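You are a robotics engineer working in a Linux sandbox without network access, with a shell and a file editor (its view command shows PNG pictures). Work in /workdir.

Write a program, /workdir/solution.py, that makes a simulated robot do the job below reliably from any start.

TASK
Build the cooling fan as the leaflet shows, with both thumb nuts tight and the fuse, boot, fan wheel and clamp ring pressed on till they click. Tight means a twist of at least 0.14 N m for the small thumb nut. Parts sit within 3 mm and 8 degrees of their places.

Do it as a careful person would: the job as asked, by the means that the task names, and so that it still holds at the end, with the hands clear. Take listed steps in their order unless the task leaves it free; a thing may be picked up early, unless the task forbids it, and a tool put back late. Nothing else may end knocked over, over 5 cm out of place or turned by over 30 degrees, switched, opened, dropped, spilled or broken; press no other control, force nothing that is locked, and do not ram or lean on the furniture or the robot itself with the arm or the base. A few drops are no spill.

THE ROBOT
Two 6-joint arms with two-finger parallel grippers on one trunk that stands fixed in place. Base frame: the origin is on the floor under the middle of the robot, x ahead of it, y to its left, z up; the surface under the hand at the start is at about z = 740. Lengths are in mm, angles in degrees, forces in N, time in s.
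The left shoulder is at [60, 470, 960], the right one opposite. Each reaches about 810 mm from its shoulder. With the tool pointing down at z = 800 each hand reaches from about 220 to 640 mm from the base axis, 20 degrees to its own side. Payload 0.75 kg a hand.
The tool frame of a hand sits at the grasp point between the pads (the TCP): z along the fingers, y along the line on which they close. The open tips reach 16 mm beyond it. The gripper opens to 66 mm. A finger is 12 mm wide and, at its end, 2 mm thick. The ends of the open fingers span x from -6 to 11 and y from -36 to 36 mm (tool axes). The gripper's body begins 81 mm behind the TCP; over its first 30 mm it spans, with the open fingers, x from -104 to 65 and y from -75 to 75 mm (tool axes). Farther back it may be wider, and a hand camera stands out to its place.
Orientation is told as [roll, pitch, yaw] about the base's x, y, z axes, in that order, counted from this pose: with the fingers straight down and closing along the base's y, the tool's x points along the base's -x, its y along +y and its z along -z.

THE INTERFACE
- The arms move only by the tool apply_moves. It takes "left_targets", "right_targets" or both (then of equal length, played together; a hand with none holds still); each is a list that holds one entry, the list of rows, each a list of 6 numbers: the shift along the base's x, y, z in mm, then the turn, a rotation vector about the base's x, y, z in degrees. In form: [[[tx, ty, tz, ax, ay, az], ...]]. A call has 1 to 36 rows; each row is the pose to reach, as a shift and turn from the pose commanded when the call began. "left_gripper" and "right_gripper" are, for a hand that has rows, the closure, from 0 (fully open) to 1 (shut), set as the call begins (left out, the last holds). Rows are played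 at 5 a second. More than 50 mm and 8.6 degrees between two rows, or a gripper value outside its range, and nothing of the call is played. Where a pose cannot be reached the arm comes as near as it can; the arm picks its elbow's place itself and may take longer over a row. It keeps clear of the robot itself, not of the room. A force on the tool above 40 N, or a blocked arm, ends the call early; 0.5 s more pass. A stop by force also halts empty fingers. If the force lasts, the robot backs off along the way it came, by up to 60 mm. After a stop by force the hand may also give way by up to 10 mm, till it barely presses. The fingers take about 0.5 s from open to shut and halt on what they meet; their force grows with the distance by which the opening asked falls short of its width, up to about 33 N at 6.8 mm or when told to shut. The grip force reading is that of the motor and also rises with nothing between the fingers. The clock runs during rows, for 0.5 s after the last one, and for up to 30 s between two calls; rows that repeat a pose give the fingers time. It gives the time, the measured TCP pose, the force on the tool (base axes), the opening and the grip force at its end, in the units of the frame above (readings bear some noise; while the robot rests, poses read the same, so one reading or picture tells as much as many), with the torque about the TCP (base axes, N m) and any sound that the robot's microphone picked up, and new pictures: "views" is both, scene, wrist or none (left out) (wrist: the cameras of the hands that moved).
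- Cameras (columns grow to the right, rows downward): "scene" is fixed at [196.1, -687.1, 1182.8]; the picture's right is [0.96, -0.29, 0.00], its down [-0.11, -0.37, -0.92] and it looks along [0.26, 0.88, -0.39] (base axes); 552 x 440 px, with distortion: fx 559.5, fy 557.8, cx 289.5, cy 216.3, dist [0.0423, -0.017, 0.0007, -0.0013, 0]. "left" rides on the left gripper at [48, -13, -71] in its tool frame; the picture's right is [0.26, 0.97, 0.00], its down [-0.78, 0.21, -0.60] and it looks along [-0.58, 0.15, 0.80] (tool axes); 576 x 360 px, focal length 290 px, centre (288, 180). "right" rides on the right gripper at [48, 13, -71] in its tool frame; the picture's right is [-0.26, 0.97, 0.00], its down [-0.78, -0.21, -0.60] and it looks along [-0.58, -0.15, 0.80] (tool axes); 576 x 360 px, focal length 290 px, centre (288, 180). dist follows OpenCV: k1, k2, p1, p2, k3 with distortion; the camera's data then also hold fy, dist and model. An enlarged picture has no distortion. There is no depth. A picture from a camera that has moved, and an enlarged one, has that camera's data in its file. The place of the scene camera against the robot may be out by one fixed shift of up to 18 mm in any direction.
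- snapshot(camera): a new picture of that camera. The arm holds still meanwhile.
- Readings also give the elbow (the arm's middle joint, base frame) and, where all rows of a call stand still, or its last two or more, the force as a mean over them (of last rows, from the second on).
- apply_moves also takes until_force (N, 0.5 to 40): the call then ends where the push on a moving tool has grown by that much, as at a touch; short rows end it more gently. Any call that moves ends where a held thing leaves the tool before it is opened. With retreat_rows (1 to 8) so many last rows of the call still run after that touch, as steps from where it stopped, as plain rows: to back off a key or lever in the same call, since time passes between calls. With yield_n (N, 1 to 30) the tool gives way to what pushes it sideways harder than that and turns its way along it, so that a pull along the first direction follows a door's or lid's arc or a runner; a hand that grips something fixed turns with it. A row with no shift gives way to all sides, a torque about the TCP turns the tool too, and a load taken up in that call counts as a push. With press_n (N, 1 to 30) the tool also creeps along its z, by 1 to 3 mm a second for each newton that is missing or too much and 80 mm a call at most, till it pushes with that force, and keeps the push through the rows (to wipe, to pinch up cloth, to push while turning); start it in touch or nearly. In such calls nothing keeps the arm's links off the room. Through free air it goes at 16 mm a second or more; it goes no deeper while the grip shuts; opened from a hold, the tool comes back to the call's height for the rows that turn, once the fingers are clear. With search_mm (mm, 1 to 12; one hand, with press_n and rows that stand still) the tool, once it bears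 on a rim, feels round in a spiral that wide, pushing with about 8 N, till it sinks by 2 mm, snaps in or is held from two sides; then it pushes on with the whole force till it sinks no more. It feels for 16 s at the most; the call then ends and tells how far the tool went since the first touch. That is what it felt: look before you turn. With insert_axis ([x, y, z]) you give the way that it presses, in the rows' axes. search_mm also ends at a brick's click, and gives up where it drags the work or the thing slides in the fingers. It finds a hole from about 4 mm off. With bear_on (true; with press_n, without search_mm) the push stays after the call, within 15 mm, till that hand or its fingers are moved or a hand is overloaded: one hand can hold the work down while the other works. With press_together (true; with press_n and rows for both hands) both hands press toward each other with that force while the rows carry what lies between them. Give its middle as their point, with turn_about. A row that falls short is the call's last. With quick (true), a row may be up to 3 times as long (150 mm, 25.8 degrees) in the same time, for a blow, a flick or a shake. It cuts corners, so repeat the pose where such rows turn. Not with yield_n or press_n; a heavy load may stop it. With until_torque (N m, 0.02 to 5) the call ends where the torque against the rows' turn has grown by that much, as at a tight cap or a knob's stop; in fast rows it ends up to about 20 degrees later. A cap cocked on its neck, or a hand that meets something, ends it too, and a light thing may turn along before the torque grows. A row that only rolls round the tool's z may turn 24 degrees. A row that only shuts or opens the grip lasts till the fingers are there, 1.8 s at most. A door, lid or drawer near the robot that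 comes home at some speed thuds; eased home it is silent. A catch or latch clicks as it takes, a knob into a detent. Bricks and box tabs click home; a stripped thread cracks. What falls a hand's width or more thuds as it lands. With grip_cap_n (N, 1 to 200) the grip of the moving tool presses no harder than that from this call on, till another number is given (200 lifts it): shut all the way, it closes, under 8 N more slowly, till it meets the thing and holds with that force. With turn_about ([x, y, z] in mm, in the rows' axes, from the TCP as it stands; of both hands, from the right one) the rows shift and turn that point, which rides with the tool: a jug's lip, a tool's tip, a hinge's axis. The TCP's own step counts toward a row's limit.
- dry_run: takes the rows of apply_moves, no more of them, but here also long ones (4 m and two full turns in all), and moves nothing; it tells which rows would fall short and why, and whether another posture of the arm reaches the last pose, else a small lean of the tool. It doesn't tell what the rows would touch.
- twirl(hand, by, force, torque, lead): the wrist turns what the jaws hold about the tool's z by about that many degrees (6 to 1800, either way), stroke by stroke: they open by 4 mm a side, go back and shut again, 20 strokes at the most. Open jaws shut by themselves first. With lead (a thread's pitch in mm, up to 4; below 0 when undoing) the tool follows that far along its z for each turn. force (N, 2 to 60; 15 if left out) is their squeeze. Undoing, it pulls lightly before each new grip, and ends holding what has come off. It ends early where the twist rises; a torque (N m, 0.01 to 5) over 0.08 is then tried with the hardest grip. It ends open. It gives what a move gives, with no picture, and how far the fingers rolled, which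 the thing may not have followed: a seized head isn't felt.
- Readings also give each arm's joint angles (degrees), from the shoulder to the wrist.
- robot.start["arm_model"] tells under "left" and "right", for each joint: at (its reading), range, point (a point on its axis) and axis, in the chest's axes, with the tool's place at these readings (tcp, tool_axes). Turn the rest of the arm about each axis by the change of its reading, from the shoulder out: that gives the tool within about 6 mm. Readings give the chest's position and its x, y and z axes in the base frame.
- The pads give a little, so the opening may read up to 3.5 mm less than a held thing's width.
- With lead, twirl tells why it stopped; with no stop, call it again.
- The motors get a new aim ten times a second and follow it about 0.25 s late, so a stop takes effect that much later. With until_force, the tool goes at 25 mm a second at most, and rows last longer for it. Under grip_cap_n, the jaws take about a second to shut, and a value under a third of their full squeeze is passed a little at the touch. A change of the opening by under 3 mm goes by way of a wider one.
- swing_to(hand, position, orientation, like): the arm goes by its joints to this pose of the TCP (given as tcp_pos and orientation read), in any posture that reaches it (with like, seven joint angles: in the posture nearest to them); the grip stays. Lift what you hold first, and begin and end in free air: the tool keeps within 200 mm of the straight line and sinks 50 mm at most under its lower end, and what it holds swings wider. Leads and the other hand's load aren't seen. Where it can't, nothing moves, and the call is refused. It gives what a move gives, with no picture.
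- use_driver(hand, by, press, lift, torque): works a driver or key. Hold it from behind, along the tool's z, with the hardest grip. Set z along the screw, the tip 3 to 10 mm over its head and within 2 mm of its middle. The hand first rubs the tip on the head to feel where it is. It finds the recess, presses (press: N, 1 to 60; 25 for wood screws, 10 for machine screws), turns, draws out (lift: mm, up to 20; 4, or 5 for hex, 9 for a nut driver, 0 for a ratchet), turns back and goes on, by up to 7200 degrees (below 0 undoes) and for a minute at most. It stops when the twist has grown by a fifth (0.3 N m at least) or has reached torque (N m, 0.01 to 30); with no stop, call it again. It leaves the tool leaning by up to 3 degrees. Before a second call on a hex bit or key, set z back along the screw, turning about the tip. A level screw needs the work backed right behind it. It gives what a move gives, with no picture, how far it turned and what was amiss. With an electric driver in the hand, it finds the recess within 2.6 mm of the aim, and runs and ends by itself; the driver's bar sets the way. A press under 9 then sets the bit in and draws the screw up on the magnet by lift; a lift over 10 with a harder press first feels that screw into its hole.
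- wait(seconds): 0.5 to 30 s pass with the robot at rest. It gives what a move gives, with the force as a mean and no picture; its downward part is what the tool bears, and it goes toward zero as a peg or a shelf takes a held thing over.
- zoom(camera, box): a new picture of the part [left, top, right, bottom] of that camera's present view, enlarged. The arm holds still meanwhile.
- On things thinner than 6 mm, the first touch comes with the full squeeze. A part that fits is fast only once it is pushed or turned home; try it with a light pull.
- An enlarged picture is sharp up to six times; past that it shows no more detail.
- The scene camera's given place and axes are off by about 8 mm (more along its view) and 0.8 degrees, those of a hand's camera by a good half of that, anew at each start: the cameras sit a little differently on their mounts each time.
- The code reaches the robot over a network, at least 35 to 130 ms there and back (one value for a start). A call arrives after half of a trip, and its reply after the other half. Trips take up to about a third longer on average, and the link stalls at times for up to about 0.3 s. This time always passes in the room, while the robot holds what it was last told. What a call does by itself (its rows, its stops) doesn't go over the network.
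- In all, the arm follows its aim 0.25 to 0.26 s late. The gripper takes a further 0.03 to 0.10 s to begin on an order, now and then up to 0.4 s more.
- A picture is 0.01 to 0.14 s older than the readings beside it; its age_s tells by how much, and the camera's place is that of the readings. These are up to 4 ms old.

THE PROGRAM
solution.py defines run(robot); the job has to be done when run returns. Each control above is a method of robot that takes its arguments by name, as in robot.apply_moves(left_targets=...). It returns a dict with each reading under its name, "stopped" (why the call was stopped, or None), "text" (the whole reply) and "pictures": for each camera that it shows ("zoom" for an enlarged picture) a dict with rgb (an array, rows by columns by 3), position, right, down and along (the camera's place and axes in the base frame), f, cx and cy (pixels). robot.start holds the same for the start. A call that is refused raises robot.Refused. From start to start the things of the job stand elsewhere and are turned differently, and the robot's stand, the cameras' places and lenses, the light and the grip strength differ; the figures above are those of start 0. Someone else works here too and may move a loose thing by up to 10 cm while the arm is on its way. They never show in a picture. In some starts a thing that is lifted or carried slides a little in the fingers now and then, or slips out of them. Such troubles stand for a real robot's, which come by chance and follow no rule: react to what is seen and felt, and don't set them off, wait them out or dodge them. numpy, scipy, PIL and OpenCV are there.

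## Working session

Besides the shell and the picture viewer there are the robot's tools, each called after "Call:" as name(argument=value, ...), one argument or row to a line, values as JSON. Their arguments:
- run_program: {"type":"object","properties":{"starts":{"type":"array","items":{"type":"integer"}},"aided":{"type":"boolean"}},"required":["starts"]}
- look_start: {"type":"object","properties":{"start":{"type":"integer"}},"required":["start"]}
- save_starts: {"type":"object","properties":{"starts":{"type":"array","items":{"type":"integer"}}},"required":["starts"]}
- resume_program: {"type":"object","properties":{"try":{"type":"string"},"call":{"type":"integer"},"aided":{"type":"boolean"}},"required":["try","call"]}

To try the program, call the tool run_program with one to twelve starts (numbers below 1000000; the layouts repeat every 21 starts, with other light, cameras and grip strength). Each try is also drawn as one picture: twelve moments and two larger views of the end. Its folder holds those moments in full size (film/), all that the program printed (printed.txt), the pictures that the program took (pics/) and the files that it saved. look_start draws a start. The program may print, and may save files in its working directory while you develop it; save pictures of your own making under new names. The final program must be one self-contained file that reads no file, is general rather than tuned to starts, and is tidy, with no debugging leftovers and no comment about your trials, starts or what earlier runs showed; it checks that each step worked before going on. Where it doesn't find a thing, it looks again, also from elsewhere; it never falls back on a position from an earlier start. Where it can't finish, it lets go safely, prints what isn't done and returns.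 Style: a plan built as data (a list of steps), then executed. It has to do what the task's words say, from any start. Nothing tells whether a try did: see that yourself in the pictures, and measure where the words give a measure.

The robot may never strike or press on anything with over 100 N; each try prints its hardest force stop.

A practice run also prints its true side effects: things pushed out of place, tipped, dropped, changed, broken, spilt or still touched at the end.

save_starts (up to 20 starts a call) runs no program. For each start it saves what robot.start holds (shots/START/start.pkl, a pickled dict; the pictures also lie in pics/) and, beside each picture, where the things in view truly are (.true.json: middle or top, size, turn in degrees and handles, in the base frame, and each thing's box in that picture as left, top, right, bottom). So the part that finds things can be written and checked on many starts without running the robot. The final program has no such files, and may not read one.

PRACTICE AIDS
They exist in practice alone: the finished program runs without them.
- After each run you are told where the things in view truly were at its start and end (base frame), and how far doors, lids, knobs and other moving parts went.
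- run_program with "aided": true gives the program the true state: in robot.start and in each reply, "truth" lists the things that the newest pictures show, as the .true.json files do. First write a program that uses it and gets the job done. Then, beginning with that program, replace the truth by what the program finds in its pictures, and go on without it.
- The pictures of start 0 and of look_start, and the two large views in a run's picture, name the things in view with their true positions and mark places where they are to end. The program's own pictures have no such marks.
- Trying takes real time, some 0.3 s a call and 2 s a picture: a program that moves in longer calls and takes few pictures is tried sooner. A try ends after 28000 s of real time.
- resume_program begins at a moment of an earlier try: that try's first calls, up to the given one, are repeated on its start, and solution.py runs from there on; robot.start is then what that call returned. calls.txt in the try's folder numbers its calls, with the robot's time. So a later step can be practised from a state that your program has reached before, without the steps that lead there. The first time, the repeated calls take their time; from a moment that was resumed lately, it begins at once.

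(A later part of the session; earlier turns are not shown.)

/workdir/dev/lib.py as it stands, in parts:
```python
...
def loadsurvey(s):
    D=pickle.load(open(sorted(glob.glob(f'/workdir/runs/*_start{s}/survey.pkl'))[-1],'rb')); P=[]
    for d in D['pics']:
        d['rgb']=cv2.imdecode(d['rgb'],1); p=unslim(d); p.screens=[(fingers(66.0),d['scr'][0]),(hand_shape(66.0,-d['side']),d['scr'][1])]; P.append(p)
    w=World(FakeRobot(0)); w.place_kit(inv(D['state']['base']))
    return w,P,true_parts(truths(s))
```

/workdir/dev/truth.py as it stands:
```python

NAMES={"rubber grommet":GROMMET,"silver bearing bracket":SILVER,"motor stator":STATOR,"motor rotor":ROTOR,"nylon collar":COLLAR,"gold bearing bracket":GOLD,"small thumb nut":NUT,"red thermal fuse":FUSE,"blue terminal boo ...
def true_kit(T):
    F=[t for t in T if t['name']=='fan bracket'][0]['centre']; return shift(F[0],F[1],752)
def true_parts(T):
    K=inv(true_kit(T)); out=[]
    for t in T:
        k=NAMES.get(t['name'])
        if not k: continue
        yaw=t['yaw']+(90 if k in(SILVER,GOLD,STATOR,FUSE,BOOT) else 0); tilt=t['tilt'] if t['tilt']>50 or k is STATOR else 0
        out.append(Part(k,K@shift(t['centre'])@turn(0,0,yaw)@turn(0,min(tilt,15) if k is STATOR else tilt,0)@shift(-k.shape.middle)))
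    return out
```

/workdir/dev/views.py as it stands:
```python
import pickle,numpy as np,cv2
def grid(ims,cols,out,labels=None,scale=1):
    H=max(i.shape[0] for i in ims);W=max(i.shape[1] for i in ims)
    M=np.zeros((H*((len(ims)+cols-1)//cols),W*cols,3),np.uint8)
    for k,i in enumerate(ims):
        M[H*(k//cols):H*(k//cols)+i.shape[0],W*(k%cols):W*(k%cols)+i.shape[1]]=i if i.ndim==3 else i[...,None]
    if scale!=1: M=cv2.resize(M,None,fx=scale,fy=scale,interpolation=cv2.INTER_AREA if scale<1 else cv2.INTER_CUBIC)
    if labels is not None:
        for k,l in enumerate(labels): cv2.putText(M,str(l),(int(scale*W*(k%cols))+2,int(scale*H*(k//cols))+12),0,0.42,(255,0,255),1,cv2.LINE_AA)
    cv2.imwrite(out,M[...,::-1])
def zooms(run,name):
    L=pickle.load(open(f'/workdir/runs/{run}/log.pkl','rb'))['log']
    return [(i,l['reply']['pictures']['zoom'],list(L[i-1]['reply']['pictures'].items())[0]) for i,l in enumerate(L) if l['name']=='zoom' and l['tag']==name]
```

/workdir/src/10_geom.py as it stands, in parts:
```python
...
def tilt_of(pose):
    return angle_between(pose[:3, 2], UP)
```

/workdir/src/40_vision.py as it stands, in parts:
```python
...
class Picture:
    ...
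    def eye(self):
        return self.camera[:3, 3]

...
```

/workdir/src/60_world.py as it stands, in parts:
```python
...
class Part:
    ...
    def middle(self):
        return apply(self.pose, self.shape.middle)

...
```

```bash
cd /workdir; cat src/50_arm.py src/60_world.py
```

```text
# ---------------------------------------------------------------------------
# An arm: its sag and friction, the error of its readings, its camera
# ---------------------------------------------------------------------------

JOINT_LOW = np.array([-110, -45, 27, -165, 8, -172])
JOINT_HIGH = np.array([110, 70, 160, 165, 120, 172])
USUAL_FRICTION = np.array([0.16, 0.8, 0.42, 0.2, 0.25, 0.25])
USUAL_SAG = np.array([0, 1.1, 0.5, 0, 0, 0])
STIFFNESS = np.array([1.15, 3.1, 4.0, 1.2, 1.6, 0.13])
SIDEWAYS = np.array([1, 1, 0.3, 0.25, 0.25, 0.25])

# The error of the readings: joint offsets, shoulder shift, flex, tool offset, and a rest that holds only nearby.
OFFSETS, STAND, FLEX, TOOL, NEARBY = slice(0, 6), slice(6, 9), 9, slice(10, 16), slice(16, 22)
ERROR_SPREAD = np.r_[1, 0.8, 1.5, 2.5, 2.5, 2.5, 16, 16, 6, 0.8, [0.5] * 3, [0.3] * 3, [0.7] * 3, [0.2] * 3]


class Trouble(Exception):
    """Something didn't go as planned."""


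class Stopped(Trouble):
    """The robot cut a move short."""


def joint_margin(joints):
    """How many degrees the joints are inside their working range."""
    return np.minimum(joints - JOINT_LOW, JOINT_HIGH - joints).min(-1)


def leaning(azimuth, lean):
    """The tool's axes with the fingers leaning from straight down toward an azimuth, closing across it."""
    return turn(0, 0, azimuth) @ turn(0, -lean, 0) @ TOOL_DOWN


def outreach(joints):
    """How far the wrist is out, from -1 at the shoulder to 0 at the usual working distance."""
    upper, lower = np.radians(joints[..., 1] + ELBOW_OFFSET), np.radians(joints[..., 1] + joints[..., 2])
    return (UPPER_ARM * np.sin(upper) + FOREARM * np.sin(lower)) / 520 - 1


def carried(offset):
    """Turns the nudge of a pose into that of a pose which rides with it, so far off."""
    matrix = np.eye(6)
    matrix[:3, 3:] = np.radians(np.cross(np.eye(3), offset)).T
    return matrix


def line_to(start, goal, stride, ease=True):
    """Poses along the straight way, about stride mm apart and closer toward the end."""
    step = difference(goal, start)
    count = int(np.ceil(max(norm(step[:3]), 5 * norm(step[3:]), 0.1) / stride * (1.5 if ease else 1)))
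    return [nudged(start, step * (1 - (1 - k / count) ** (1.5 if ease else 1))) for k in range(1, count + 1)]


class Arm:
    def __init__(self, robot, name):
        side = 1 if name == "left" else -1
        self.robot, self.name, self.side = robot, name, side
        self.stand = shift(60, 470 * side, 960)
        self.shoulder = self.stand
        self.mount = placed(turn(0, 0, -90 - 14.8 * side) @ turn(36.63, 0, 0) @ turn(0, 0, 180), (48, -13 * side, -71))
        self.error, self.doubt = np.zeros(22), np.diag(ERROR_SPREAD ** 2.0)
        self.friction, self.slack = USUAL_FRICTION, np.zeros(6)
        self.way = 0.0
        self.other = self.part = self.held = None
        self.lens = Picture(robot.start["pictures"][name], self.mount)
        self.read(robot.start)
        self.ordered = self.joints - USUAL_SAG
        self.order_is_known = False

    def read(self, reply):
        pose = shift(reply[f"{self.name}_tcp_pos"])
        pose[:3, :3] = Rotation.from_euler("xyz", reply[f"{self.name}_orientation"], degrees=True).as_matrix()
        self.joints = inverse(inv(self.stand) @ pose @ TOOL_DOWN)
        self.width = float(reply[f"{self.name}_gripper_width"])
        self.force = np.array(reply[f"{self.name}_wrist_force"], float)
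        self.torque = np.array(reply[f"{self.name}_torque"], float)
        self.reply = reply

    def hear(self, reply):
        self.read(reply)
        self.other.read(reply)

    # Where the hand truly is

    def pose_at(self, joints, error=None):
        error = self.error if error is None else error
        true = joints + error[OFFSETS] + np.eye(6)[1] * error[FLEX] * outreach(joints)
        return nudged(shift(error[STAND]) @ self.shoulder @ forward(true) @ nudged(np.eye(4), error[TOOL]), error[NEARBY])

    def joints_for(self, poses):
        poses, nearby = np.array(poses), self.error[NEARBY]
        poses[..., :3, 3] -= nearby[:3]
        poses[..., :3, :3] = turn(-nearby[3:])[:3, :3] @ poses[..., :3, :3]
        true = inverse(inv(shift(self.error[STAND]) @ self.shoulder) @ poses @ inv(nudged(np.eye(4), self.error[TOOL])))
        joints = true - self.error[OFFSETS]
        joints[..., 1] -= self.error[FLEX] * outreach(joints)
        return joints

    @property
    def pose(self):
        return self.pose_at(self.joints)

    def shape(self, width=None):
        return hand_shape(round(self.width if width is None else width, 1), self.side)

    def balls(self, joints=None):
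        """Balls (x, y, z, radius) that enclose the hand, the forearm and the load."""
        joints = self.joints if joints is None else joints
        pose = self.pose_at(joints)
        upper = self.shoulder @ turn(0, 0, joints[0]) @ turn(0, joints[1] + ELBOW_OFFSET, 0)
        forearm = np.linspace(apply(pose, -HAND_LENGTH * UP), apply(upper, UPPER_ARM * UP), 6)[1:]
        balls = [np.c_[apply(pose, HAND_BALLS[:, :3]), HAND_BALLS[:, 3]], np.c_[forearm, [52] * 5]]
        if self.part:
            balls.append([*apply(pose @ self.held, self.part.shape.middle), self.part.shape.radius])
        return np.vstack(balls)

    def error_rates(self):
        here = self.pose
        return np.array([difference(self.pose_at(self.joints, self.error + step), here)
                         for step in 0.01 * np.eye(len(self.error))]).T / 0.01

    def pose_doubt(self):
        rates = self.error_rates()
        return rates @ self.doubt @ rates.T

    def learn(self, seen, noise):
        """Take in that the hand was seen at a pose, with that covariance."""
        before = self.error
        for _ in range(2):
            rates = self.error_rates()
            gain = self.doubt @ rates.T @ np.linalg.inv(rates @ self.doubt @ rates.T + noise)
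            self.error = before + gain @ (difference(seen, self.pose) + rates @ (self.error - before))
        self.doubt = self.doubt - gain @ rates @ self.doubt
        self.doubt = (self.doubt + self.doubt.T) / 2

    def forget(self, travel):
        self.way += travel
        keep = np.ones(len(self.error))
        keep[NEARBY] = np.exp(-travel / 150)
        self.error = self.error * keep
        self.doubt = self.doubt * np.outer(keep, keep) + np.diag((1 - keep ** 2 + 3e-7 * travel) * ERROR_SPREAD ** 2)

    # Seeing

    def screens(self, camera):
        return [(fingers(round(self.width, 1)), camera @ inv(self.mount)), (self.other.shape(), self.other.pose)]

    def picture(self, raw):
        return Picture(raw, self.pose @ self.mount, self.screens(self.pose @ self.mount))

    def snapshot(self):
        self.way = 0.0
        return self.picture(self.robot.snapshot(camera=self.name)["pictures"][self.name])

    def view_from(self, pose, width):
        """What the camera would take in from a pose of the hand."""
        view = copy.copy(self.lens)
        view.camera, view.screens = pose @ self.mount, [(fingers(round(width, 1)), pose)]
        return view

    def zoom(self, points, margin):
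        """An enlarged picture of some points, with a margin in mm."""
        view = self.view_from(self.pose, self.width)
        pixels = np.clip(view.project(points), 0, view.size)
        wanted = np.ptp(pixels, axis=0) + 2 * margin * view.scale(np.mean(points, 0))
        size = view.size * np.clip(np.ceil(72 * max(wanted / view.size)), 12, 60) / 72
        corner = np.clip((pixels.min(0) + pixels.max(0) - size) / 2, 0, view.size - size).round()
        box = np.r_[corner, corner + size].round().astype(int).tolist()
        return self.picture(self.robot.zoom(camera=self.name, box=box)["pictures"]["zoom"])

    def mosaic(self, wide):
        """A wide picture in three times the detail, put together from enlarged ones that are brought to its exposure."""
        step, tiles = wide.size // 3, []
        for top, left in itertools.product(range(0, wide.size[1], step[1]), range(0, wide.size[0], step[0])):
            right, bottom = (step + (left, top)).tolist()
            tile = self.robot.zoom(camera=self.name, box=[left, top, right, bottom])["pictures"]["zoom"]["rgb"]
            small = cv2.resize(tile, step, interpolation=cv2.INTER_AREA)
            gain = np.median((wide.rgb[top:bottom, left:right] + 1.0) / (small + 1.0), axis=(0, 1))
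            tiles.append(np.clip(tile * gain, 0, 255).astype(np.uint8))
        cx, cy = 3 * (wide.centre + 0.5)
        rgb = np.vstack([np.hstack(tiles[first:first + 3]) for first in (0, 3, 6)])
        return Picture({"rgb": rgb, "f": 3 * wide.focal, "cx": cx, "cy": cy}, wide.camera, wide.screens)

    def find_mount(self, raws):
        """See from the open fingers in some pictures how the camera sits on the hand."""
        shape, steps = fingers(round(self.width, 1)), []
        for picture in (Picture(raw, self.mount) for raw in raws):
            starts = slide(shape, [shift(self.mount[:3, 2] * depth) for depth in range(-18, 19, 3)], picture, 10, 0.8)
            fit = best_fit(refine(shape, pose, [picture], sureness(4, 0.3), 1.5, anchor=np.eye(4)) for _, pose in starts[:2])
            steps.append((*difference(fit.pose, np.eye(4)), fit.score ** 12))
        steps = np.array(steps)
        self.mount = inv(nudged(np.eye(4), np.average(steps[:, :6], 0, steps[:, 6] + 1e-30))) @ self.mount

    # Moving

    def send(self, orders, width=None, **options):
        """Order a row of joint angles, and an opening."""
        if width is not None:
            options[f"{self.name}_gripper"] = float(np.clip(1 - width / FULL_WIDTH, 0, 1))
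        rows, last = [], self.ordered
        for order in np.clip(orders, JOINT_LOW - 5, JOINT_HIGH + 3):
            step = difference(forward(order), forward(last))
            count = int(max(norm(step[:3]) / 46, norm(step[3:]) / 8.2) / (3 if options.get("quick") else 1)) + 1
            rows += list(np.linspace(last, order, count + 1)[1:])
            last = order
        for first in range(0, len(rows), 36):
            origin, before, batch = forward(self.ordered), forward(self.joints), rows[first:first + 36]
            options[f"{self.name}_targets"] = [[difference(forward(row), origin).tolist() for row in batch]]
            self.hear(self.robot.apply_moves(**options))
            self.ordered = batch[-1]
            self.forget(norm(difference(forward(self.joints), before) * (1, 1, 1, 3, 3, 3)) + 1)
            if self.reply["stopped"] or "out of reach" in self.reply["text"]:
                self.ordered, self.slack, self.order_is_known = self.joints, np.zeros(6), False
                raise Stopped(f"the {self.name} arm was stopped: {self.reply['stopped'] or 'out of reach'}")

    def strain(self, point, force, torque=(0, 0, 0)):
        """By how much the orders must lead for a frame on the tool to push and twist like this."""
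        rates = np.kron(np.eye(2), self.shoulder[:3, :3]) @ joint_rates(self.joints, point)
        return np.r_[np.degrees(force) / 1000, torque] @ rates / STIFFNESS

    def follow(self, path, width=None, touching=False, strain=0.0, **options):
        """Lead the joints along a path, with each order ahead of its joint by the friction."""
        start, last, slack, orders = self.joints, self.joints, self.slack, []
        lag = self.ordered - self.joints - self.slack
        for joints in np.array(path) + strain:
            slack, way = np.clip(slack, -1.35 * self.friction, 1.35 * self.friction), np.sign(joints - last)
            slack += way * np.maximum(self.friction - way * slack, 0) * np.clip(abs(joints - last) / 0.08, 0, 0.9)
            orders.append(joints + lag + slack - USUAL_SAG * (outreach(joints) - outreach(start)))
            last = joints
        self.send(orders, width, **options)
        self.slack = slack + last - self.joints
        if not touching:
            self.slack = np.clip(np.where(abs(self.joints - start) > 0.3, slack, self.slack), -self.friction, self.friction)

    def trace(self, poses, width=None, touching=False, **options):
        self.follow(self.joints_for(poses), width, touching, **options)

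    def glide(self, goal, stride=12.0, width=None, touching=False):
        self.trace(line_to(self.pose, goal, stride), width, touching)

    def edge_toward(self, goal, point, weights, touching=False, push=0.0):
        """One fine step of a frame that rides with the tool. Joints move only where that is worth their friction."""
        miss = difference(goal, self.pose @ point) * weights
        rates = np.kron(np.eye(2), self.shoulder[:3, :3]) @ joint_rates(self.joints, point) * np.c_[weights]
        slack, steps = np.clip(self.slack, -self.friction, self.friction), []
        for moving in itertools.product((0, 1), repeat=6):
            used = rates * moving
            step = np.linalg.solve(used.T @ used + 0.02 * np.eye(6), used.T @ miss)
            scatter = (0.02 + 0.1 * abs(np.sign(step) * self.friction - slack)) * np.linalg.norm(used, axis=0)
            steps.append((norm(miss - used @ step) ** 2 + norm(scatter) ** 2, step))
        self.follow([self.joints + min(steps[1:], key=lambda entry: entry[0])[1]], None, touching, self.strain(point, -push * UP))

    def settle(self, goal, point, within, tries=4, weights=SIDEWAYS):
        """Bring a frame that rides with the tool to the goal. Gives the weighted miss."""
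        for attempt in range(tries + 1):
            miss = norm(difference(goal, self.pose @ point) * weights)
            if miss < within or attempt == tries:
                return miss
            self.edge_toward(goal, point, weights)

    def grip(self, width, rows=1, **options):
        """Set the opening and leave the orders as they are."""
        start = self.joints
        self.send([self.ordered] * rows, width, **options)
        self.slack = self.slack + start - self.joints

    def swing_to(self, joints):
        """Go through free air to joint angles, by a move that also fixes what is ordered."""
        pose = self.stand @ forward(joints)
        orientation = Rotation.from_matrix((pose @ TOOL_DOWN)[:3, :3]).as_euler("xyz", degrees=True)
        self.hear(self.robot.swing_to(hand=self.name, position=pose[:3, 3].tolist(), orientation=orientation.tolist(),
                                      like=self.reply[f"{self.name}_joint angles"]))
        self.ordered, self.order_is_known = joints, True
        self.slack = np.clip(joints + USUAL_SAG * (1 + outreach(joints)) - self.joints, -self.friction, self.friction)
        self.forget(100)

    def feel_friction(self):
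        """Rock all joints to and fro and see how far they trail."""
        middle, lags = self.ordered, []
        for way in (1, -1, 1, -1, 1):
            self.send(np.linspace(self.ordered, middle + way * (USUAL_FRICTION + 0.9), 4)[1:])
            lags.append(way * (self.ordered - self.joints))
        self.friction = np.clip(0.7 * np.mean(lags[1:], 0) + 0.3 * USUAL_FRICTION, 0.5 * USUAL_FRICTION, 2 * USUAL_FRICTION)
        self.slack = self.friction.copy()



# ---------------------------------------------------------------------------
# What the robot knows of the bench
# ---------------------------------------------------------------------------

@dataclass(eq=False)
class Part:
    kind: Kind
    pose: np.ndarray
    information: np.ndarray = field(default_factory=lambda: sureness(4, 6))
    fitted: bool = False

    @property
    def shape(self):
        return self.kind.shape

    @property
    def middle(self):
        return apply(self.pose, self.shape.middle)

    @property
    def cloud(self):
        return apply(self.pose, self.shape.cloud)


def ball_gap(first, second):
    apart = np.linalg.norm(first[:, None, :3] - second[None, :, :3], axis=2)
    return (apart - first[:, None, 3] - second[None, :, 3]).min()


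def leaflet_gap(points):
    """How far points are in front of the leaflet, which stands behind the board and leans back."""
    return np.maximum(0.9 * (BOARD_X[1] + 10 + 0.45 * points[:, 2] - points[:, 0]), abs(points[:, 1] - 90) - 290).min()


class World:
    def __init__(self, robot):
        self.robot = robot
        self.arms = left, right = Arm(robot, "left"), Arm(robot, "right")
        left.other, right.other = right, left
        self.parts = []
        self.base = np.eye(4)
        self.place_kit(shift(550, 0, 752))
        self.place_base(self.base)

    def place_kit(self, pose):
        """Take the kit's frame to be at this pose of the robot's base frame."""
        self.robot_base = inv(pose)
        for arm in self.arms:
            arm.shoulder = self.robot_base @ arm.stand

    def place_base(self, pose):
        """Note where the fan's base, which is loose, stands on the board."""
        for part in self.parts:
            if part.fitted:
                part.pose = pose @ inv(self.base) @ part.pose
        self.base, self.bench = pose, Shape(*BOARD.pieces, *[piece.slid(pose) for piece in BASE.pieces])

    def track_base(self, picture):
        """See in a wide picture whether the base has slid on the board."""
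        level, solids = sureness((5, 5, 0.01), (0.002, 0.002, 3)), self.solids()
        slid = [pose for _, pose in slide(BASE, [self.base], picture, 20, 2, solids)]
        starts = [self.base, *[placed(self.base, picture.on_level(picture.project(pose[:3, 3]), 0)) for pose in slid]]
        base = best_fit(refine(BASE, pose, [picture], level, 3, solids) for pose in starts)
        board = refine(BOARD, np.eye(4), [picture], level, 3, [*solids, (BASE, base.pose)])
        pose = upright(inv(board.pose) @ base.pose, 0)
        doubt = np.sqrt(np.diag(np.linalg.inv(base.information) + np.linalg.inv(board.information)))
        if min(base.score, board.score) > 0.4 and (abs(difference(pose, self.base)) > 0.7 + 5 * doubt).any():
            self.place_base(pose)
            return True
        return False

    def pause(self, seconds=0.5):
        self.arms[0].hear(self.robot.wait(seconds=seconds))
        for arm in self.arms:
            if arm.part:
                arm.part.pose = arm.pose @ arm.held

    def resting(self, but=None):
        return [part for part in self.parts if part is not but and all(part is not arm.part for arm in self.arms)]

    def obstacles(self, but=None):
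        return np.vstack([self.bench.cloud[self.bench.cloud[:, 2] > -1], *[part.cloud for part in self.resting(but)]])

    def solids(self, but=None):
        return [(part.shape, part.pose) for part in self.parts if part is not but]

    def look(self, *requests):
        """Take pictures, each asked for as (arm, points, margin), and see from the kit in them where the hands are.

        Without points the picture is a wide one. An arm that has come some way takes a wide one in any case.
        """
        self.pause()
        taken = []
        for arm, points, margin in requests:
            wide = [arm.snapshot()] if points is None or arm.way > 40 else []
            taken.append((arm, wide + ([] if points is None else [arm.zoom(points, margin)])))
        for arm, pictures in taken:
            self.take_bearings(arm, pictures)
            if arm.other.part and len(pictures) > 1 and self.track_base(pictures[0]):
                arm.forget(300)
                self.take_bearings(arm, pictures)
        for arm, pictures in taken:
            pictures[-1].screens = arm.screens(pictures[-1].camera)
            if arm.part:
                arm.part.pose = arm.pose @ arm.held
        return [pictures[-1] for _, pictures in taken]

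    def take_bearings(self, arm, pictures):
        before, pose = arm.pose, np.eye(4)
        screens = self.solids()
        for picture in pictures:
            picture.camera, picture.screens = before @ arm.mount, arm.screens(before @ arm.mount)
        to_kit, to_hand = carried(-before[:3, 3]), carried(before[:3, 3])
        doubt = to_kit @ (arm.pose_doubt() + np.linalg.inv(sureness(0.2, 0.05))) @ to_kit.T
        spread = float(np.sqrt(np.trace(doubt[:3, :3])))
        if trace(self.bench, pose, pictures[0], screens).spans.sum() < 350:
            return None
        if spread > 4:
            guesses = [turn(0, 0, yaw) for yaw in ((-4, -2, 0, 2, 4) if spread > 20 else (0,))]
            starts = [start for shape in (self.bench, BASE)
                      for _, start in slide(shape, guesses, pictures[0], 3 * spread, 2.5, screens)[:2]]
            pose = best_fit(refine(self.bench, start, pictures[:1], np.linalg.inv(4 * doubt), 5, screens, pose)
                            for start in [pose, *starts]).pose
        slop = np.clip(spread, 2, 4) if pictures[0].focal < 1.1 * arm.lens.focal else 0.8
        fit = refine(self.bench, pose, pictures, np.linalg.inv(doubt), slop, screens, np.eye(4))
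        if fit.score < 0.35:
            return None
        arm.learn(inv(fit.pose) @ before, to_hand @ np.linalg.inv(fit.information) @ to_hand.T + np.linalg.inv(sureness(0.1, 0.06)))
        for picture in pictures:
            picture.camera = inv(fit.pose) @ picture.camera
            picture.screens = arm.screens(picture.camera)
        return fit


def gap(shape, pose, cloud):
    """How far a solid is from the ground and from some points."""
    own = apply(pose, shape.cloud)
    local = apply(inv(pose), cloud)
    near = local[np.linalg.norm(local - shape.middle, axis=1) < shape.radius + 20]
    return (own[:, 2] - ground(own, 1.0)).min(), min(shape.distance(near).min(initial=20.0), leaflet_gap(own) + 10)


# ---------------------------------------------------------------------------
# Going through free air
# ---------------------------------------------------------------------------

PLATFORM_EDGE = np.array([180.0, 0.0, 820.0])


def home(arm):
    return np.array([-8 * arm.side, -25, 118, 0, 70, 0], float)


def joint_path(corners, stride):
    """Joint angles along the way through some corners, starting and ending slowly."""
    corners = np.array(corners)
    marks = np.r_[0, np.cumsum(np.linalg.norm(np.diff(corners, axis=0) * (9, 7, 6, 3.5, 5, 3.5), axis=1) + 1e-6)]
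    share = np.linspace(0, 1, int(1.4 * marks[-1] / stride) + 4)[1:]
    eased = share - 0.7 * np.sin(2 * np.pi * share) / (2 * np.pi)
    return np.array([np.interp(eased * marks[-1], marks, angles) for angles in corners.T]).T


def raised(arm, joints, height):
    pose = arm.pose_at(joints)
    return np.clip(arm.joints_for(shift(0, 0, max(height - pose[2, 3], 0)) @ pose), JOINT_LOW, JOINT_HIGH)


def trunk_gap(arm, joints):
    """How far the hand is from the robot's own platform."""
    beyond = np.maximum(apply(arm.stand @ forward(joints), HAND_BALLS[:, :3]) - PLATFORM_EDGE, 0)
    return (np.hypot(beyond[:, 0], beyond[:, 2]) - HAND_BALLS[:, 3]).min()


def room_at(arm, joints, width, cloud):
    pose = arm.pose_at(joints)
    load = gap(arm.part.shape, pose @ arm.held, cloud) if arm.part else ()
    return min(*gap(arm.shape(width), pose, cloud), *load, trunk_gap(arm, joints) + 12)


def clashes(arm, path):
    others = arm.other.balls()
    least = min(25, ball_gap(arm.balls(), others) - 2)
    return any(ball_gap(arm.balls(joints), others) < least for joints in path)


def route(world, arm, goal, width):
    """The corners of a way to some joint angles that is clear of the bench, and whether the other arm is in it."""
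    cloud, start, ways = world.obstacles()[::3], arm.joints, []
    ends = [(arm.pose_at(joints)[:3, 3], room_at(arm, joints, width, cloud)) for joints in (start, goal)]
    for height, back in ((-99, 0), (90, 0), (135, 0), (175, 0), (135, 0.4), (220, 0), (200, 0.6), (260, 1.0)):
        up, down = raised(arm, start, height), raised(arm, goal, height)
        between = [joints + back * (home(arm) - joints) * (0, 1, 1, 0, 0.5, 0) for joints in np.linspace(up, down, 6)[[1, 4]]]
        corners, short = [start, up, *between, down, goal], 0
        path = joint_path(corners, 26)
        for joints in path:
            wanted = min(18, *[room - 2 + 0.3 * norm(arm.pose_at(joints)[:2, 3] - end[:2]) for end, room in ends])
            short = max(short, wanted - room_at(arm, joints, width, cloud))
            if short > 10:
                break
        else:
            clash = clashes(arm, path)
            ways.append((short + 0.5 * clash, corners, clash))
            if ways[-1][0] == 0:
                break
    if not ways:
        raise Trouble(f"the {arm.name} arm has no free way")
    return min(ways, key=lambda way: way[0])[1:]


def travel(world, arm, goal, width=None, insist=True):
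    """Go to some joint angles. If the other arm is in the way it is sent home, or else nothing moves."""
    if joint_margin(goal) < -3:
        raise Trouble(f"the {arm.name} arm can't reach that far")
    corners, clash = route(world, arm, goal, max(arm.width, width or 0))
    if clash:
        if not insist:
            return False
        if not travel(world, arm.other, home(arm.other), insist=False):
            raise Trouble("the arms are in each other's way")
    arm.follow(joint_path(corners, 45 if arm.part else 105), width, quick=not arm.part)
    return True
```

```bash
cd /workdir; cat src/70_find.py dev/lib.py dev/det0.py dev/x7.py
```

```text
# ---------------------------------------------------------------------------
# Finding the kit, and learning from it how the arms' readings err
# ---------------------------------------------------------------------------

def aimed(arm, focus, azimuth, slope, distance):
    """The tool pose from which the camera looks at a point."""
    along = apply(turn(0, 0, azimuth) @ turn(0, slope, 0), (1, 0, 0))
    tool = leaning(azimuth, 54 - slope)
    tool = swing((tool @ arm.mount)[:3, 2], along) @ tool
    return placed(tool @ arm.mount, focus - distance * along) @ inv(arm.mount)


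def facing(arm, focus, swerve, slope, distance):
    """The same, with the azimuth counted from the line between the shoulder and the point."""
    return aimed(arm, np.array(focus, float), heading(focus - arm.shoulder[:3, 3]) + swerve, slope, distance)


def scene_picture(world, raw):
    camera = shift(raw["position"])
    camera[:3, :3] = Rotation.from_matrix(np.transpose([raw["right"], raw["down"], raw["along"]])).as_matrix()
    return Picture(raw, world.robot_base @ camera)


def spot_kit(world, picture):
    guesses = [shift(x, y, 0) @ turn(0, 0, yaw) for x in range(-120, 121, 60) for y in range(-280, 281, 70) for yaw in range(-8, 9, 4)]
    starts = [placed(pose, picture.on_level(picture.project(pose[:3, 3]), 0))
              for _, pose in slide(world.bench, guesses, picture, 45, 4, stride=2)[:8]]
    return best_fit(refine(world.bench, pose, [picture], sureness((30, 30, 8), (1.5, 1.5, 4)), 8) for pose in starts)


def find_kit(world):
    def pictures():
        height, width = world.robot.start["pictures"]["scene"]["rgb"].shape[:2]
        yield scene_picture(world, world.robot.zoom(camera="scene", box=[0, 0, width, height])["pictures"]["zoom"])
        for arm in world.arms:
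            travel(world, arm, arm.joints_for(facing(arm, (0, 0, 0), 0, 50, 420)))
            world.pause()
            yield arm.snapshot()

    for picture in pictures():
        fit = spot_kit(world, picture)
        if fit.score > 0.42:
            world.place_kit(inv(world.robot_base) @ upright(fit.pose, 0))
            return
    raise Trouble("the fan's base is nowhere to be seen")


def calibrate(world, arm):
    """Learn how the camera sits on the hand, where the hand truly is and how its joints drag."""
    stations = []
    for swerve, slope, distance in ((-15, 44, 370), (20, 38, 330), (0, 30, 280)):
        posts = arm.joints_for([facing(arm, (0, 0, 80), swerve * arm.side, slope, distance + more) for more in range(0, 300, 30)])
        travel(world, arm, posts[np.argmax(np.minimum(joint_margin(posts), 15))], FULL_WIDTH)
        world.pause()
        stations.append((arm.joints, world.robot.snapshot(camera=arm.name)["pictures"][arm.name]))
    arm.find_mount([world.robot.start["pictures"][arm.name], *[raw for _, raw in stations]])
    fits = []
    for arm.joints, raw in stations:
        arm.forget(150)
        fits.append(world.take_bearings(arm, [arm.picture(raw)]))
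    if not any(fits):
        raise Trouble(f"the {arm.name} hand doesn't see the fan's base")
    arm.feel_friction()
    travel(world, arm, home(arm))


# ---------------------------------------------------------------------------
# Finding the loose parts
# ---------------------------------------------------------------------------

def bench_cells(world, step):
    """Points just over the ground, all over the stretch of bench where parts may lie, and which are in the open."""
    x, y = np.meshgrid(np.arange(-370, 160, step), np.arange(-470, 471, step), indexing="ij")
    cells = np.dstack([x, y, ground(np.dstack([x, y])) + 7])
    return cells, apply(inv(world.robot_base), cells)[..., 0] > 215


def outlooks(world, wanted, count, distance):
    """Arms and tool poses from which some points are seen best, each from as many sides as can be."""
    spacing = max(np.ptp(wanted, axis=0)) / 9 + 20
    foci = np.unique((wanted / spacing).round() * spacing * (1, 1, 0), axis=0)
    posts = [(arm, facing(arm, focus, swerve, slope, distance)) for arm in world.arms for focus in foci
             for swerve, slope in ((0, 72), (0, 56), (0, 40), (-40, 50), (40, 50))]
    posts = [(arm, tool) for arm, tool in posts if joint_margin(arm.joints_for(tool)) > 10
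             and trunk_gap(arm, arm.joints_for(tool)) > 30]
    views = [arm.view_from(tool, FULL_WIDTH) for arm, tool in posts]
    sharpness = np.array([view.shows(wanted, [(BASE, world.base)]) * view.holds(view.project(wanted), 12)
                          * np.minimum(1.1 * distance / np.linalg.norm(wanted - view.eye, axis=1), 1) ** 2 for view in views])
    need, chosen = np.ones(len(wanted)), []
    for _ in range(count):
        chosen.append(int(np.argmax(sharpness @ need)))
        need *= 1 - 0.7 * sharpness[chosen[-1]]
        sharpness *= [[0.6 if norm(view.eye - views[chosen[-1]].eye) < 90 else 1] for view in views]
    return sorted((posts[index] for index in chosen), key=lambda post: (post[0].side, post[0].side * post[1][1, 3]))


def overlook(world, wanted, count, distance):
    pictures = []
    for arm, tool in outlooks(world, wanted, count, distance):
        travel(world, arm, arm.joints_for(tool), FULL_WIDTH)
        world.pause()
        pictures.append(arm.mosaic(world.look((arm, None, 0))[0]))
    return pictures
import glob,sys,pickle,time,os
sys.path.insert(0,'/workdir/dev')
import types
_m=types.ModuleType('sol'); sys.modules['sol']=_m
for _f in sorted(glob.glob('/workdir/src/*.py')): exec(compile(open(_f).read(),_f,'exec'),_m.__dict__)
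globals().update({k:v for k,v in _m.__dict__.items() if not k.startswith('__')})
from views import grid,zooms
np.set_printoptions(precision=2,suppress=True,linewidth=200)
def rawcam(raw):
    T=np.eye(4); M=np.array([raw['right'],raw['down'],raw['along']]).T
    U,_,V=np.linalg.svd(M); T[:3,:3]=U@V; T[:3,3]=raw['position']; return T
def draw(pic,items,crop=None,up=1,gamma=1):
    im=(255*(pic.rgb/255.)**gamma).astype(np.uint8)
    if up!=1: im=cv2.resize(im,None,fx=up,fy=up,interpolation=cv2.INTER_CUBIC)
    px=None
    for it in items:
        sh,pose=it[:2]; col=it[2] if len(it)>2 else (255,0,255)
        d=trace(sh,pose,pic,it[3] if len(it)>3 else ())
        P=(d.pixels+.5)*up-.5
        if px is None and len(P): px=P
        for p in P: cv2.circle(im,(int(p[0]*16),int(p[1]*16)),10,col,-1,cv2.LINE_AA,4)
    if crop and px is not None:
        c=((px.min(0)+px.max(0))/2); im=cv2.getRectSubPix(im,crop,(float(int(c[0]))+.5,float(int(c[1]))+.5))
    return im
def fitparams(make,P,free,views,prior,rounds=4,slop=1.0,pri=3.0,verbose=True,anchored=False):
    """views: list of [pose,[pictures]]"""
    P=dict(P)
    for it in range(rounds):
        sl=max(slop*0.55**it,.2)
        S=make(**P); D=[make(**{**P,k:P[k]+1e-5}) for k in free]
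        n=len(free); H=np.eye(n)/pri**2; g=np.zeros(n); sc=[]
        for v in views:
            f=refine(S,v[0],v[1],prior,slop=max(sl,.5),anchor=v[2] if anchored else None); v[0]=f.pose; sc.append(f.score)
            A=np.zeros((6+n,6+n)); A[:6,:6]=prior; b=np.zeros(6+n)
            if anchored: b[:6]=prior@difference(v[2],v[0])
            for pic in v[1]:
                d=trace(S,v[0],pic)
                if len(d.points)<6: continue
                s=pic.scale(apply(v[0],d.points.mean(0))); wh,st=edges_near(pic,d,int(np.clip(3*sl*s,4,40)))
                _,J=pixel_rates(pic,v[0],d); eye=apply(inv(v[0]),pic.eye)
                K=np.array([((Dk.outline(eye)[0][d.index]-d.points)@v[0][:3,:3].T*J[:,:3]).sum(1)/1e-5 for Dk in D]).T
                J=np.c_[J,K]; noise=np.hypot(.6,.1*s)
                o=st**2*np.exp(-.5*wh**2/(noise**2+(sl*s)**2)); w=np.minimum(d.spans/6,1)*np.where(d.contour,1,.5)*o.sum(1)/(o.sum(1)+.15)/noise**2
                A+=(J.T*w)@J; b+=(J.T*w)@((o*wh).sum(1)/(o.sum(1)+1e-9))
            M=A[6:,:6]@np.linalg.inv(A[:6,:6]); H+=A[6:,6:]-M@A[:6,6:]; g+=b[6:]-M@b[:6]
        dp=np.linalg.solve(H,g)
        for k,x in zip(free,dp): P[k]+=x
    sd=np.sqrt(np.diag(np.linalg.inv(H)))
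    if verbose: print('scores',np.array(sc)); print(', '.join('%s=%.3f(%.2f)'%(k,P[k],s) for k,s in zip(free,sd)))
    return P
def runlog(run): return pickle.load(open(f'/workdir/runs/{run}/log.pkl','rb'))
import json
def truths(s):
    out=[]
    for k in range(s%21,40,21):
      for f in glob.glob(f'/workdir/shots/{k}/pics/*.true.json'):
        d=json.load(open(f)); d=d if isinstance(d,list) else d.get('things',d)
        for t in d:
            if not any(o['name']==t['name'] and norm(np.subtract(o['centre'],t['centre']))<8 for o in out): out.append(t)
    return out
exec(open('/workdir/dev/truth.py').read())
SHAPES={n:k.shape for n,k in NAMES.items()}
class FakeRobot:
    def __init__(s,start=0): s.start=pickle.load(open(f'/workdir/shots/{start}/start.pkl','rb'))
def fakeworld(layout):
    w=World(FakeRobot(layout)); T=truths(layout); w.place_kit(true_kit(T)); w.parts=true_parts(T)
    for a in w.arms: a.joints=home(a)
    return w
def unslim(d): return Picture(dict(rgb=d['rgb'],f=d['focal'],cx=d['centre'][0]+.5,cy=d['centre'][1]+.5),d['camera'])
def loadviews(f):
    pose,L=pickle.load(open(f,'rb')); return pose,[unslim(d) for d in L]
import inspect as _insp
def defaults(f): return {k:v.default for k,v in _insp.signature(f).parameters.items()}
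def loadsurvey(s):
    D=pickle.load(open(sorted(glob.glob(f'/workdir/runs/*_start{s}/survey.pkl'))[-1],'rb')); P=[]
    for d in D['pics']:
        d['rgb']=cv2.imdecode(d['rgb'],1); p=unslim(d); p.screens=[(fingers(66.0),d['scr'][0]),(hand_shape(66.0,-d['side']),d['scr'][1])]; P.append(p)
    w=World(FakeRobot(0)); w.place_kit(inv(D['state']['base']))
    return w,P,true_parts(truths(s))
from lib import *
SUR=[4,9,42,43,44,*range(47,60),61,62]
R={};GG=[];out={}
for s in SUR[int(sys.argv[1])::2]:
    w,P,T=loadsurvey(s); w.parts=T; cells,op=bench_cells(w,20); C=cells[op]-7*UP; C=C[(abs(C[:,1])<330)&(C[:,0]<120)]
    refs=[]
    for p in P:
        v=C[p.shows(C,[(BASE,w.base)])]; c=np.log(p.colours(v)+8); b=v[:,2]==0
        if min(b.sum(),(~b).sum())>30: GG.append(np.median(c[b],0)-np.median(c[~b],0))
        refs.append(np.median(c-np.outer(b,(-.55,-.2,-.36)),0))
    for t in T:
        k=t.kind; scr=[(w.bench,np.eye(4))]+w.solids(t)
        I=[i for i in np.argsort([-p.scale(t.middle) for p in P]) if P[i].shows(t.cloud[::10]).mean()>.8][:3]; V=[P[i] for i in I]
        if not V: print(s,k.name,'unseen'); continue
        m=shift(t.middle); H=[m@turn(0,0,y)@inv(m)@t.pose for y in (range(0,360,15) if tilt_of(t.pose)>45 else range(-16,17,8))]
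        if k in(GOLD,) and tilt_of(t.pose)>45: H=[k.lying(t.middle,y,90) for y in range(0,360,10)]
        f=best_fit(refine(k.shape,q,V,sureness((5,5,2),(6,6,10)),2.5,scr) for _,q in slide(k.shape,H,V[0],6,1.0)[:3])
        ss=[refine(k.shape,f.pose,[p],sureness(1,.5),1,scr).score for p in V]
        R.setdefault(k.name,[]).append((f.score,np.mean(ss),norm(apply(f.pose,k.shape.middle)-t.middle))); out.setdefault(s,[]).append((k.name,f.pose,np.mean(ss)))
        for i in I:
            p=P[i]; sk=k.shape.skin; pts=apply(f.pose,sk[:,:3]+.2*sk[:,3:]); fac=(unit(p.eye-pts)*(sk[:,3:]@f.pose[:3,:3].T)).sum(1)
            vis=(fac>.3)&p.shows(pts,scr+[(k.shape,f.pose)]*(k is not WHEEL))
            for col in set(k.shape.colours[vis]):
                R.setdefault(k.name+' '+col,[]).append(np.median(np.log(p.colours(pts[vis&(k.shape.colours==col)])+8)-refs[i],0)@np.array([[0,1,0],[1,-1,0],[0,-1,1]]).T)
pickle.dump((R,GG,out),open(f'/tmp/det0_{sys.argv[1]}.pkl','wb'))

def run(robot):
    robot=Proxy(robot); w=_S['world']=World(robot)
    for a in w.arms: a.swing_to(home(a))
    find_kit(w); log(ps(inv(w.robot_base))); out=[]
    for a in w.arms: calibrate(w,a)
    cells,op=bench_cells(w,30); W=cells[op]; W=W[(abs(W[:,1])<390)&(W[:,0]>-300)]
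    for k,p in enumerate(overlook(w,W,7,360)):
        d=slim(p); d['rgb']=cv2.imencode('.png',p.rgb)[1]; d['scr']=[s[1] for s in p.screens]; d['side']=1 if p.screens[1][0] is w.arms[1].shape() else -1; out.append(d)
    for a in w.arms: log('mount',a.mount[:3,3],a.error)
    pickle.dump(dict(pics=out,state=state_of(w),truth=robot.start.get('truth')),open('survey.pkl','wb'))
```

```bash
cd /workdir/dev; cat truth.py; python - <<EOF
from lib import *
w,P,T=loadsurvey(43)
print([p.size for p in P][:1],[ (p.eye.round()) for p in P])
ims=[cv2.resize(p.rgb,None,fx=.45,fy=.45,interpolation=cv2.INTER_AREA) for p in P]+[np.zeros((486,778,3),np.uint8)]
im=np.vstack([np.hstack(ims[i:i+2]) for i in (0,2,4,6)])
cv2.imwrite('/tmp/a.png',im[...,::-1])
for t in T: print(t.kind.name,t.middle.round(),round(tilt_of(t.pose)))
EOF
```

```text
NAMES={"rubber grommet":GROMMET,"silver bearing bracket":SILVER,"motor stator":STATOR,"motor rotor":ROTOR,"nylon collar":COLLAR,"gold bearing bracket":GOLD,"small thumb nut":NUT,"red thermal fuse":FUSE,"blue terminal boot":BOOT,"fan wheel":WHEEL,"clamp ring":RING}
def true_kit(T):
    F=[t for t in T if t['name']=='fan bracket'][0]['centre']; return shift(F[0],F[1],752)
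def true_parts(T):
    K=inv(true_kit(T)); out=[]
    for t in T:
        k=NAMES.get(t['name'])
        if not k: continue
        yaw=t['yaw']+(90 if k in(SILVER,GOLD,STATOR,FUSE,BOOT) else 0); tilt=t['tilt'] if t['tilt']>50 or k is STATOR else 0
        out.append(Part(k,K@shift(t['centre'])@turn(0,0,yaw)@turn(0,min(tilt,15) if k is STATOR else tilt,0)@shift(-k.shape.middle)))
    return out
[array([1728, 1080])] [array([-147., -334.,  268.]), array([-214., -341.,  349.]), array([-186., -421.,  275.]), array([-329.,   50.,  273.]), array([-41., 331., 273.]), array([-277.,  404.,  302.]), array([-156.,  431.,  272.])]
grommet [-124.  222.    5.] 0
grommet [-155.   70.   -4.] 90
silver bracket [-80. 145.   6.] 0
stator [ 21. 171.  20.] 2
rotor [-209.  -56.    3.] 90
collar [-45. 316.  -8.] 0
gold bracket [-156.  143.    6.] 0
thumb nut [-123. -189.    9.] 0
thumb nut [-133. -231.    9.] 0
fuse [-198. -219.   -4.] 0
boot [ 142. -216.   -7.] 90
fan wheel [ -82. -337.    8.] 0
clamp ring [  -1. -136.    4.] 0
```

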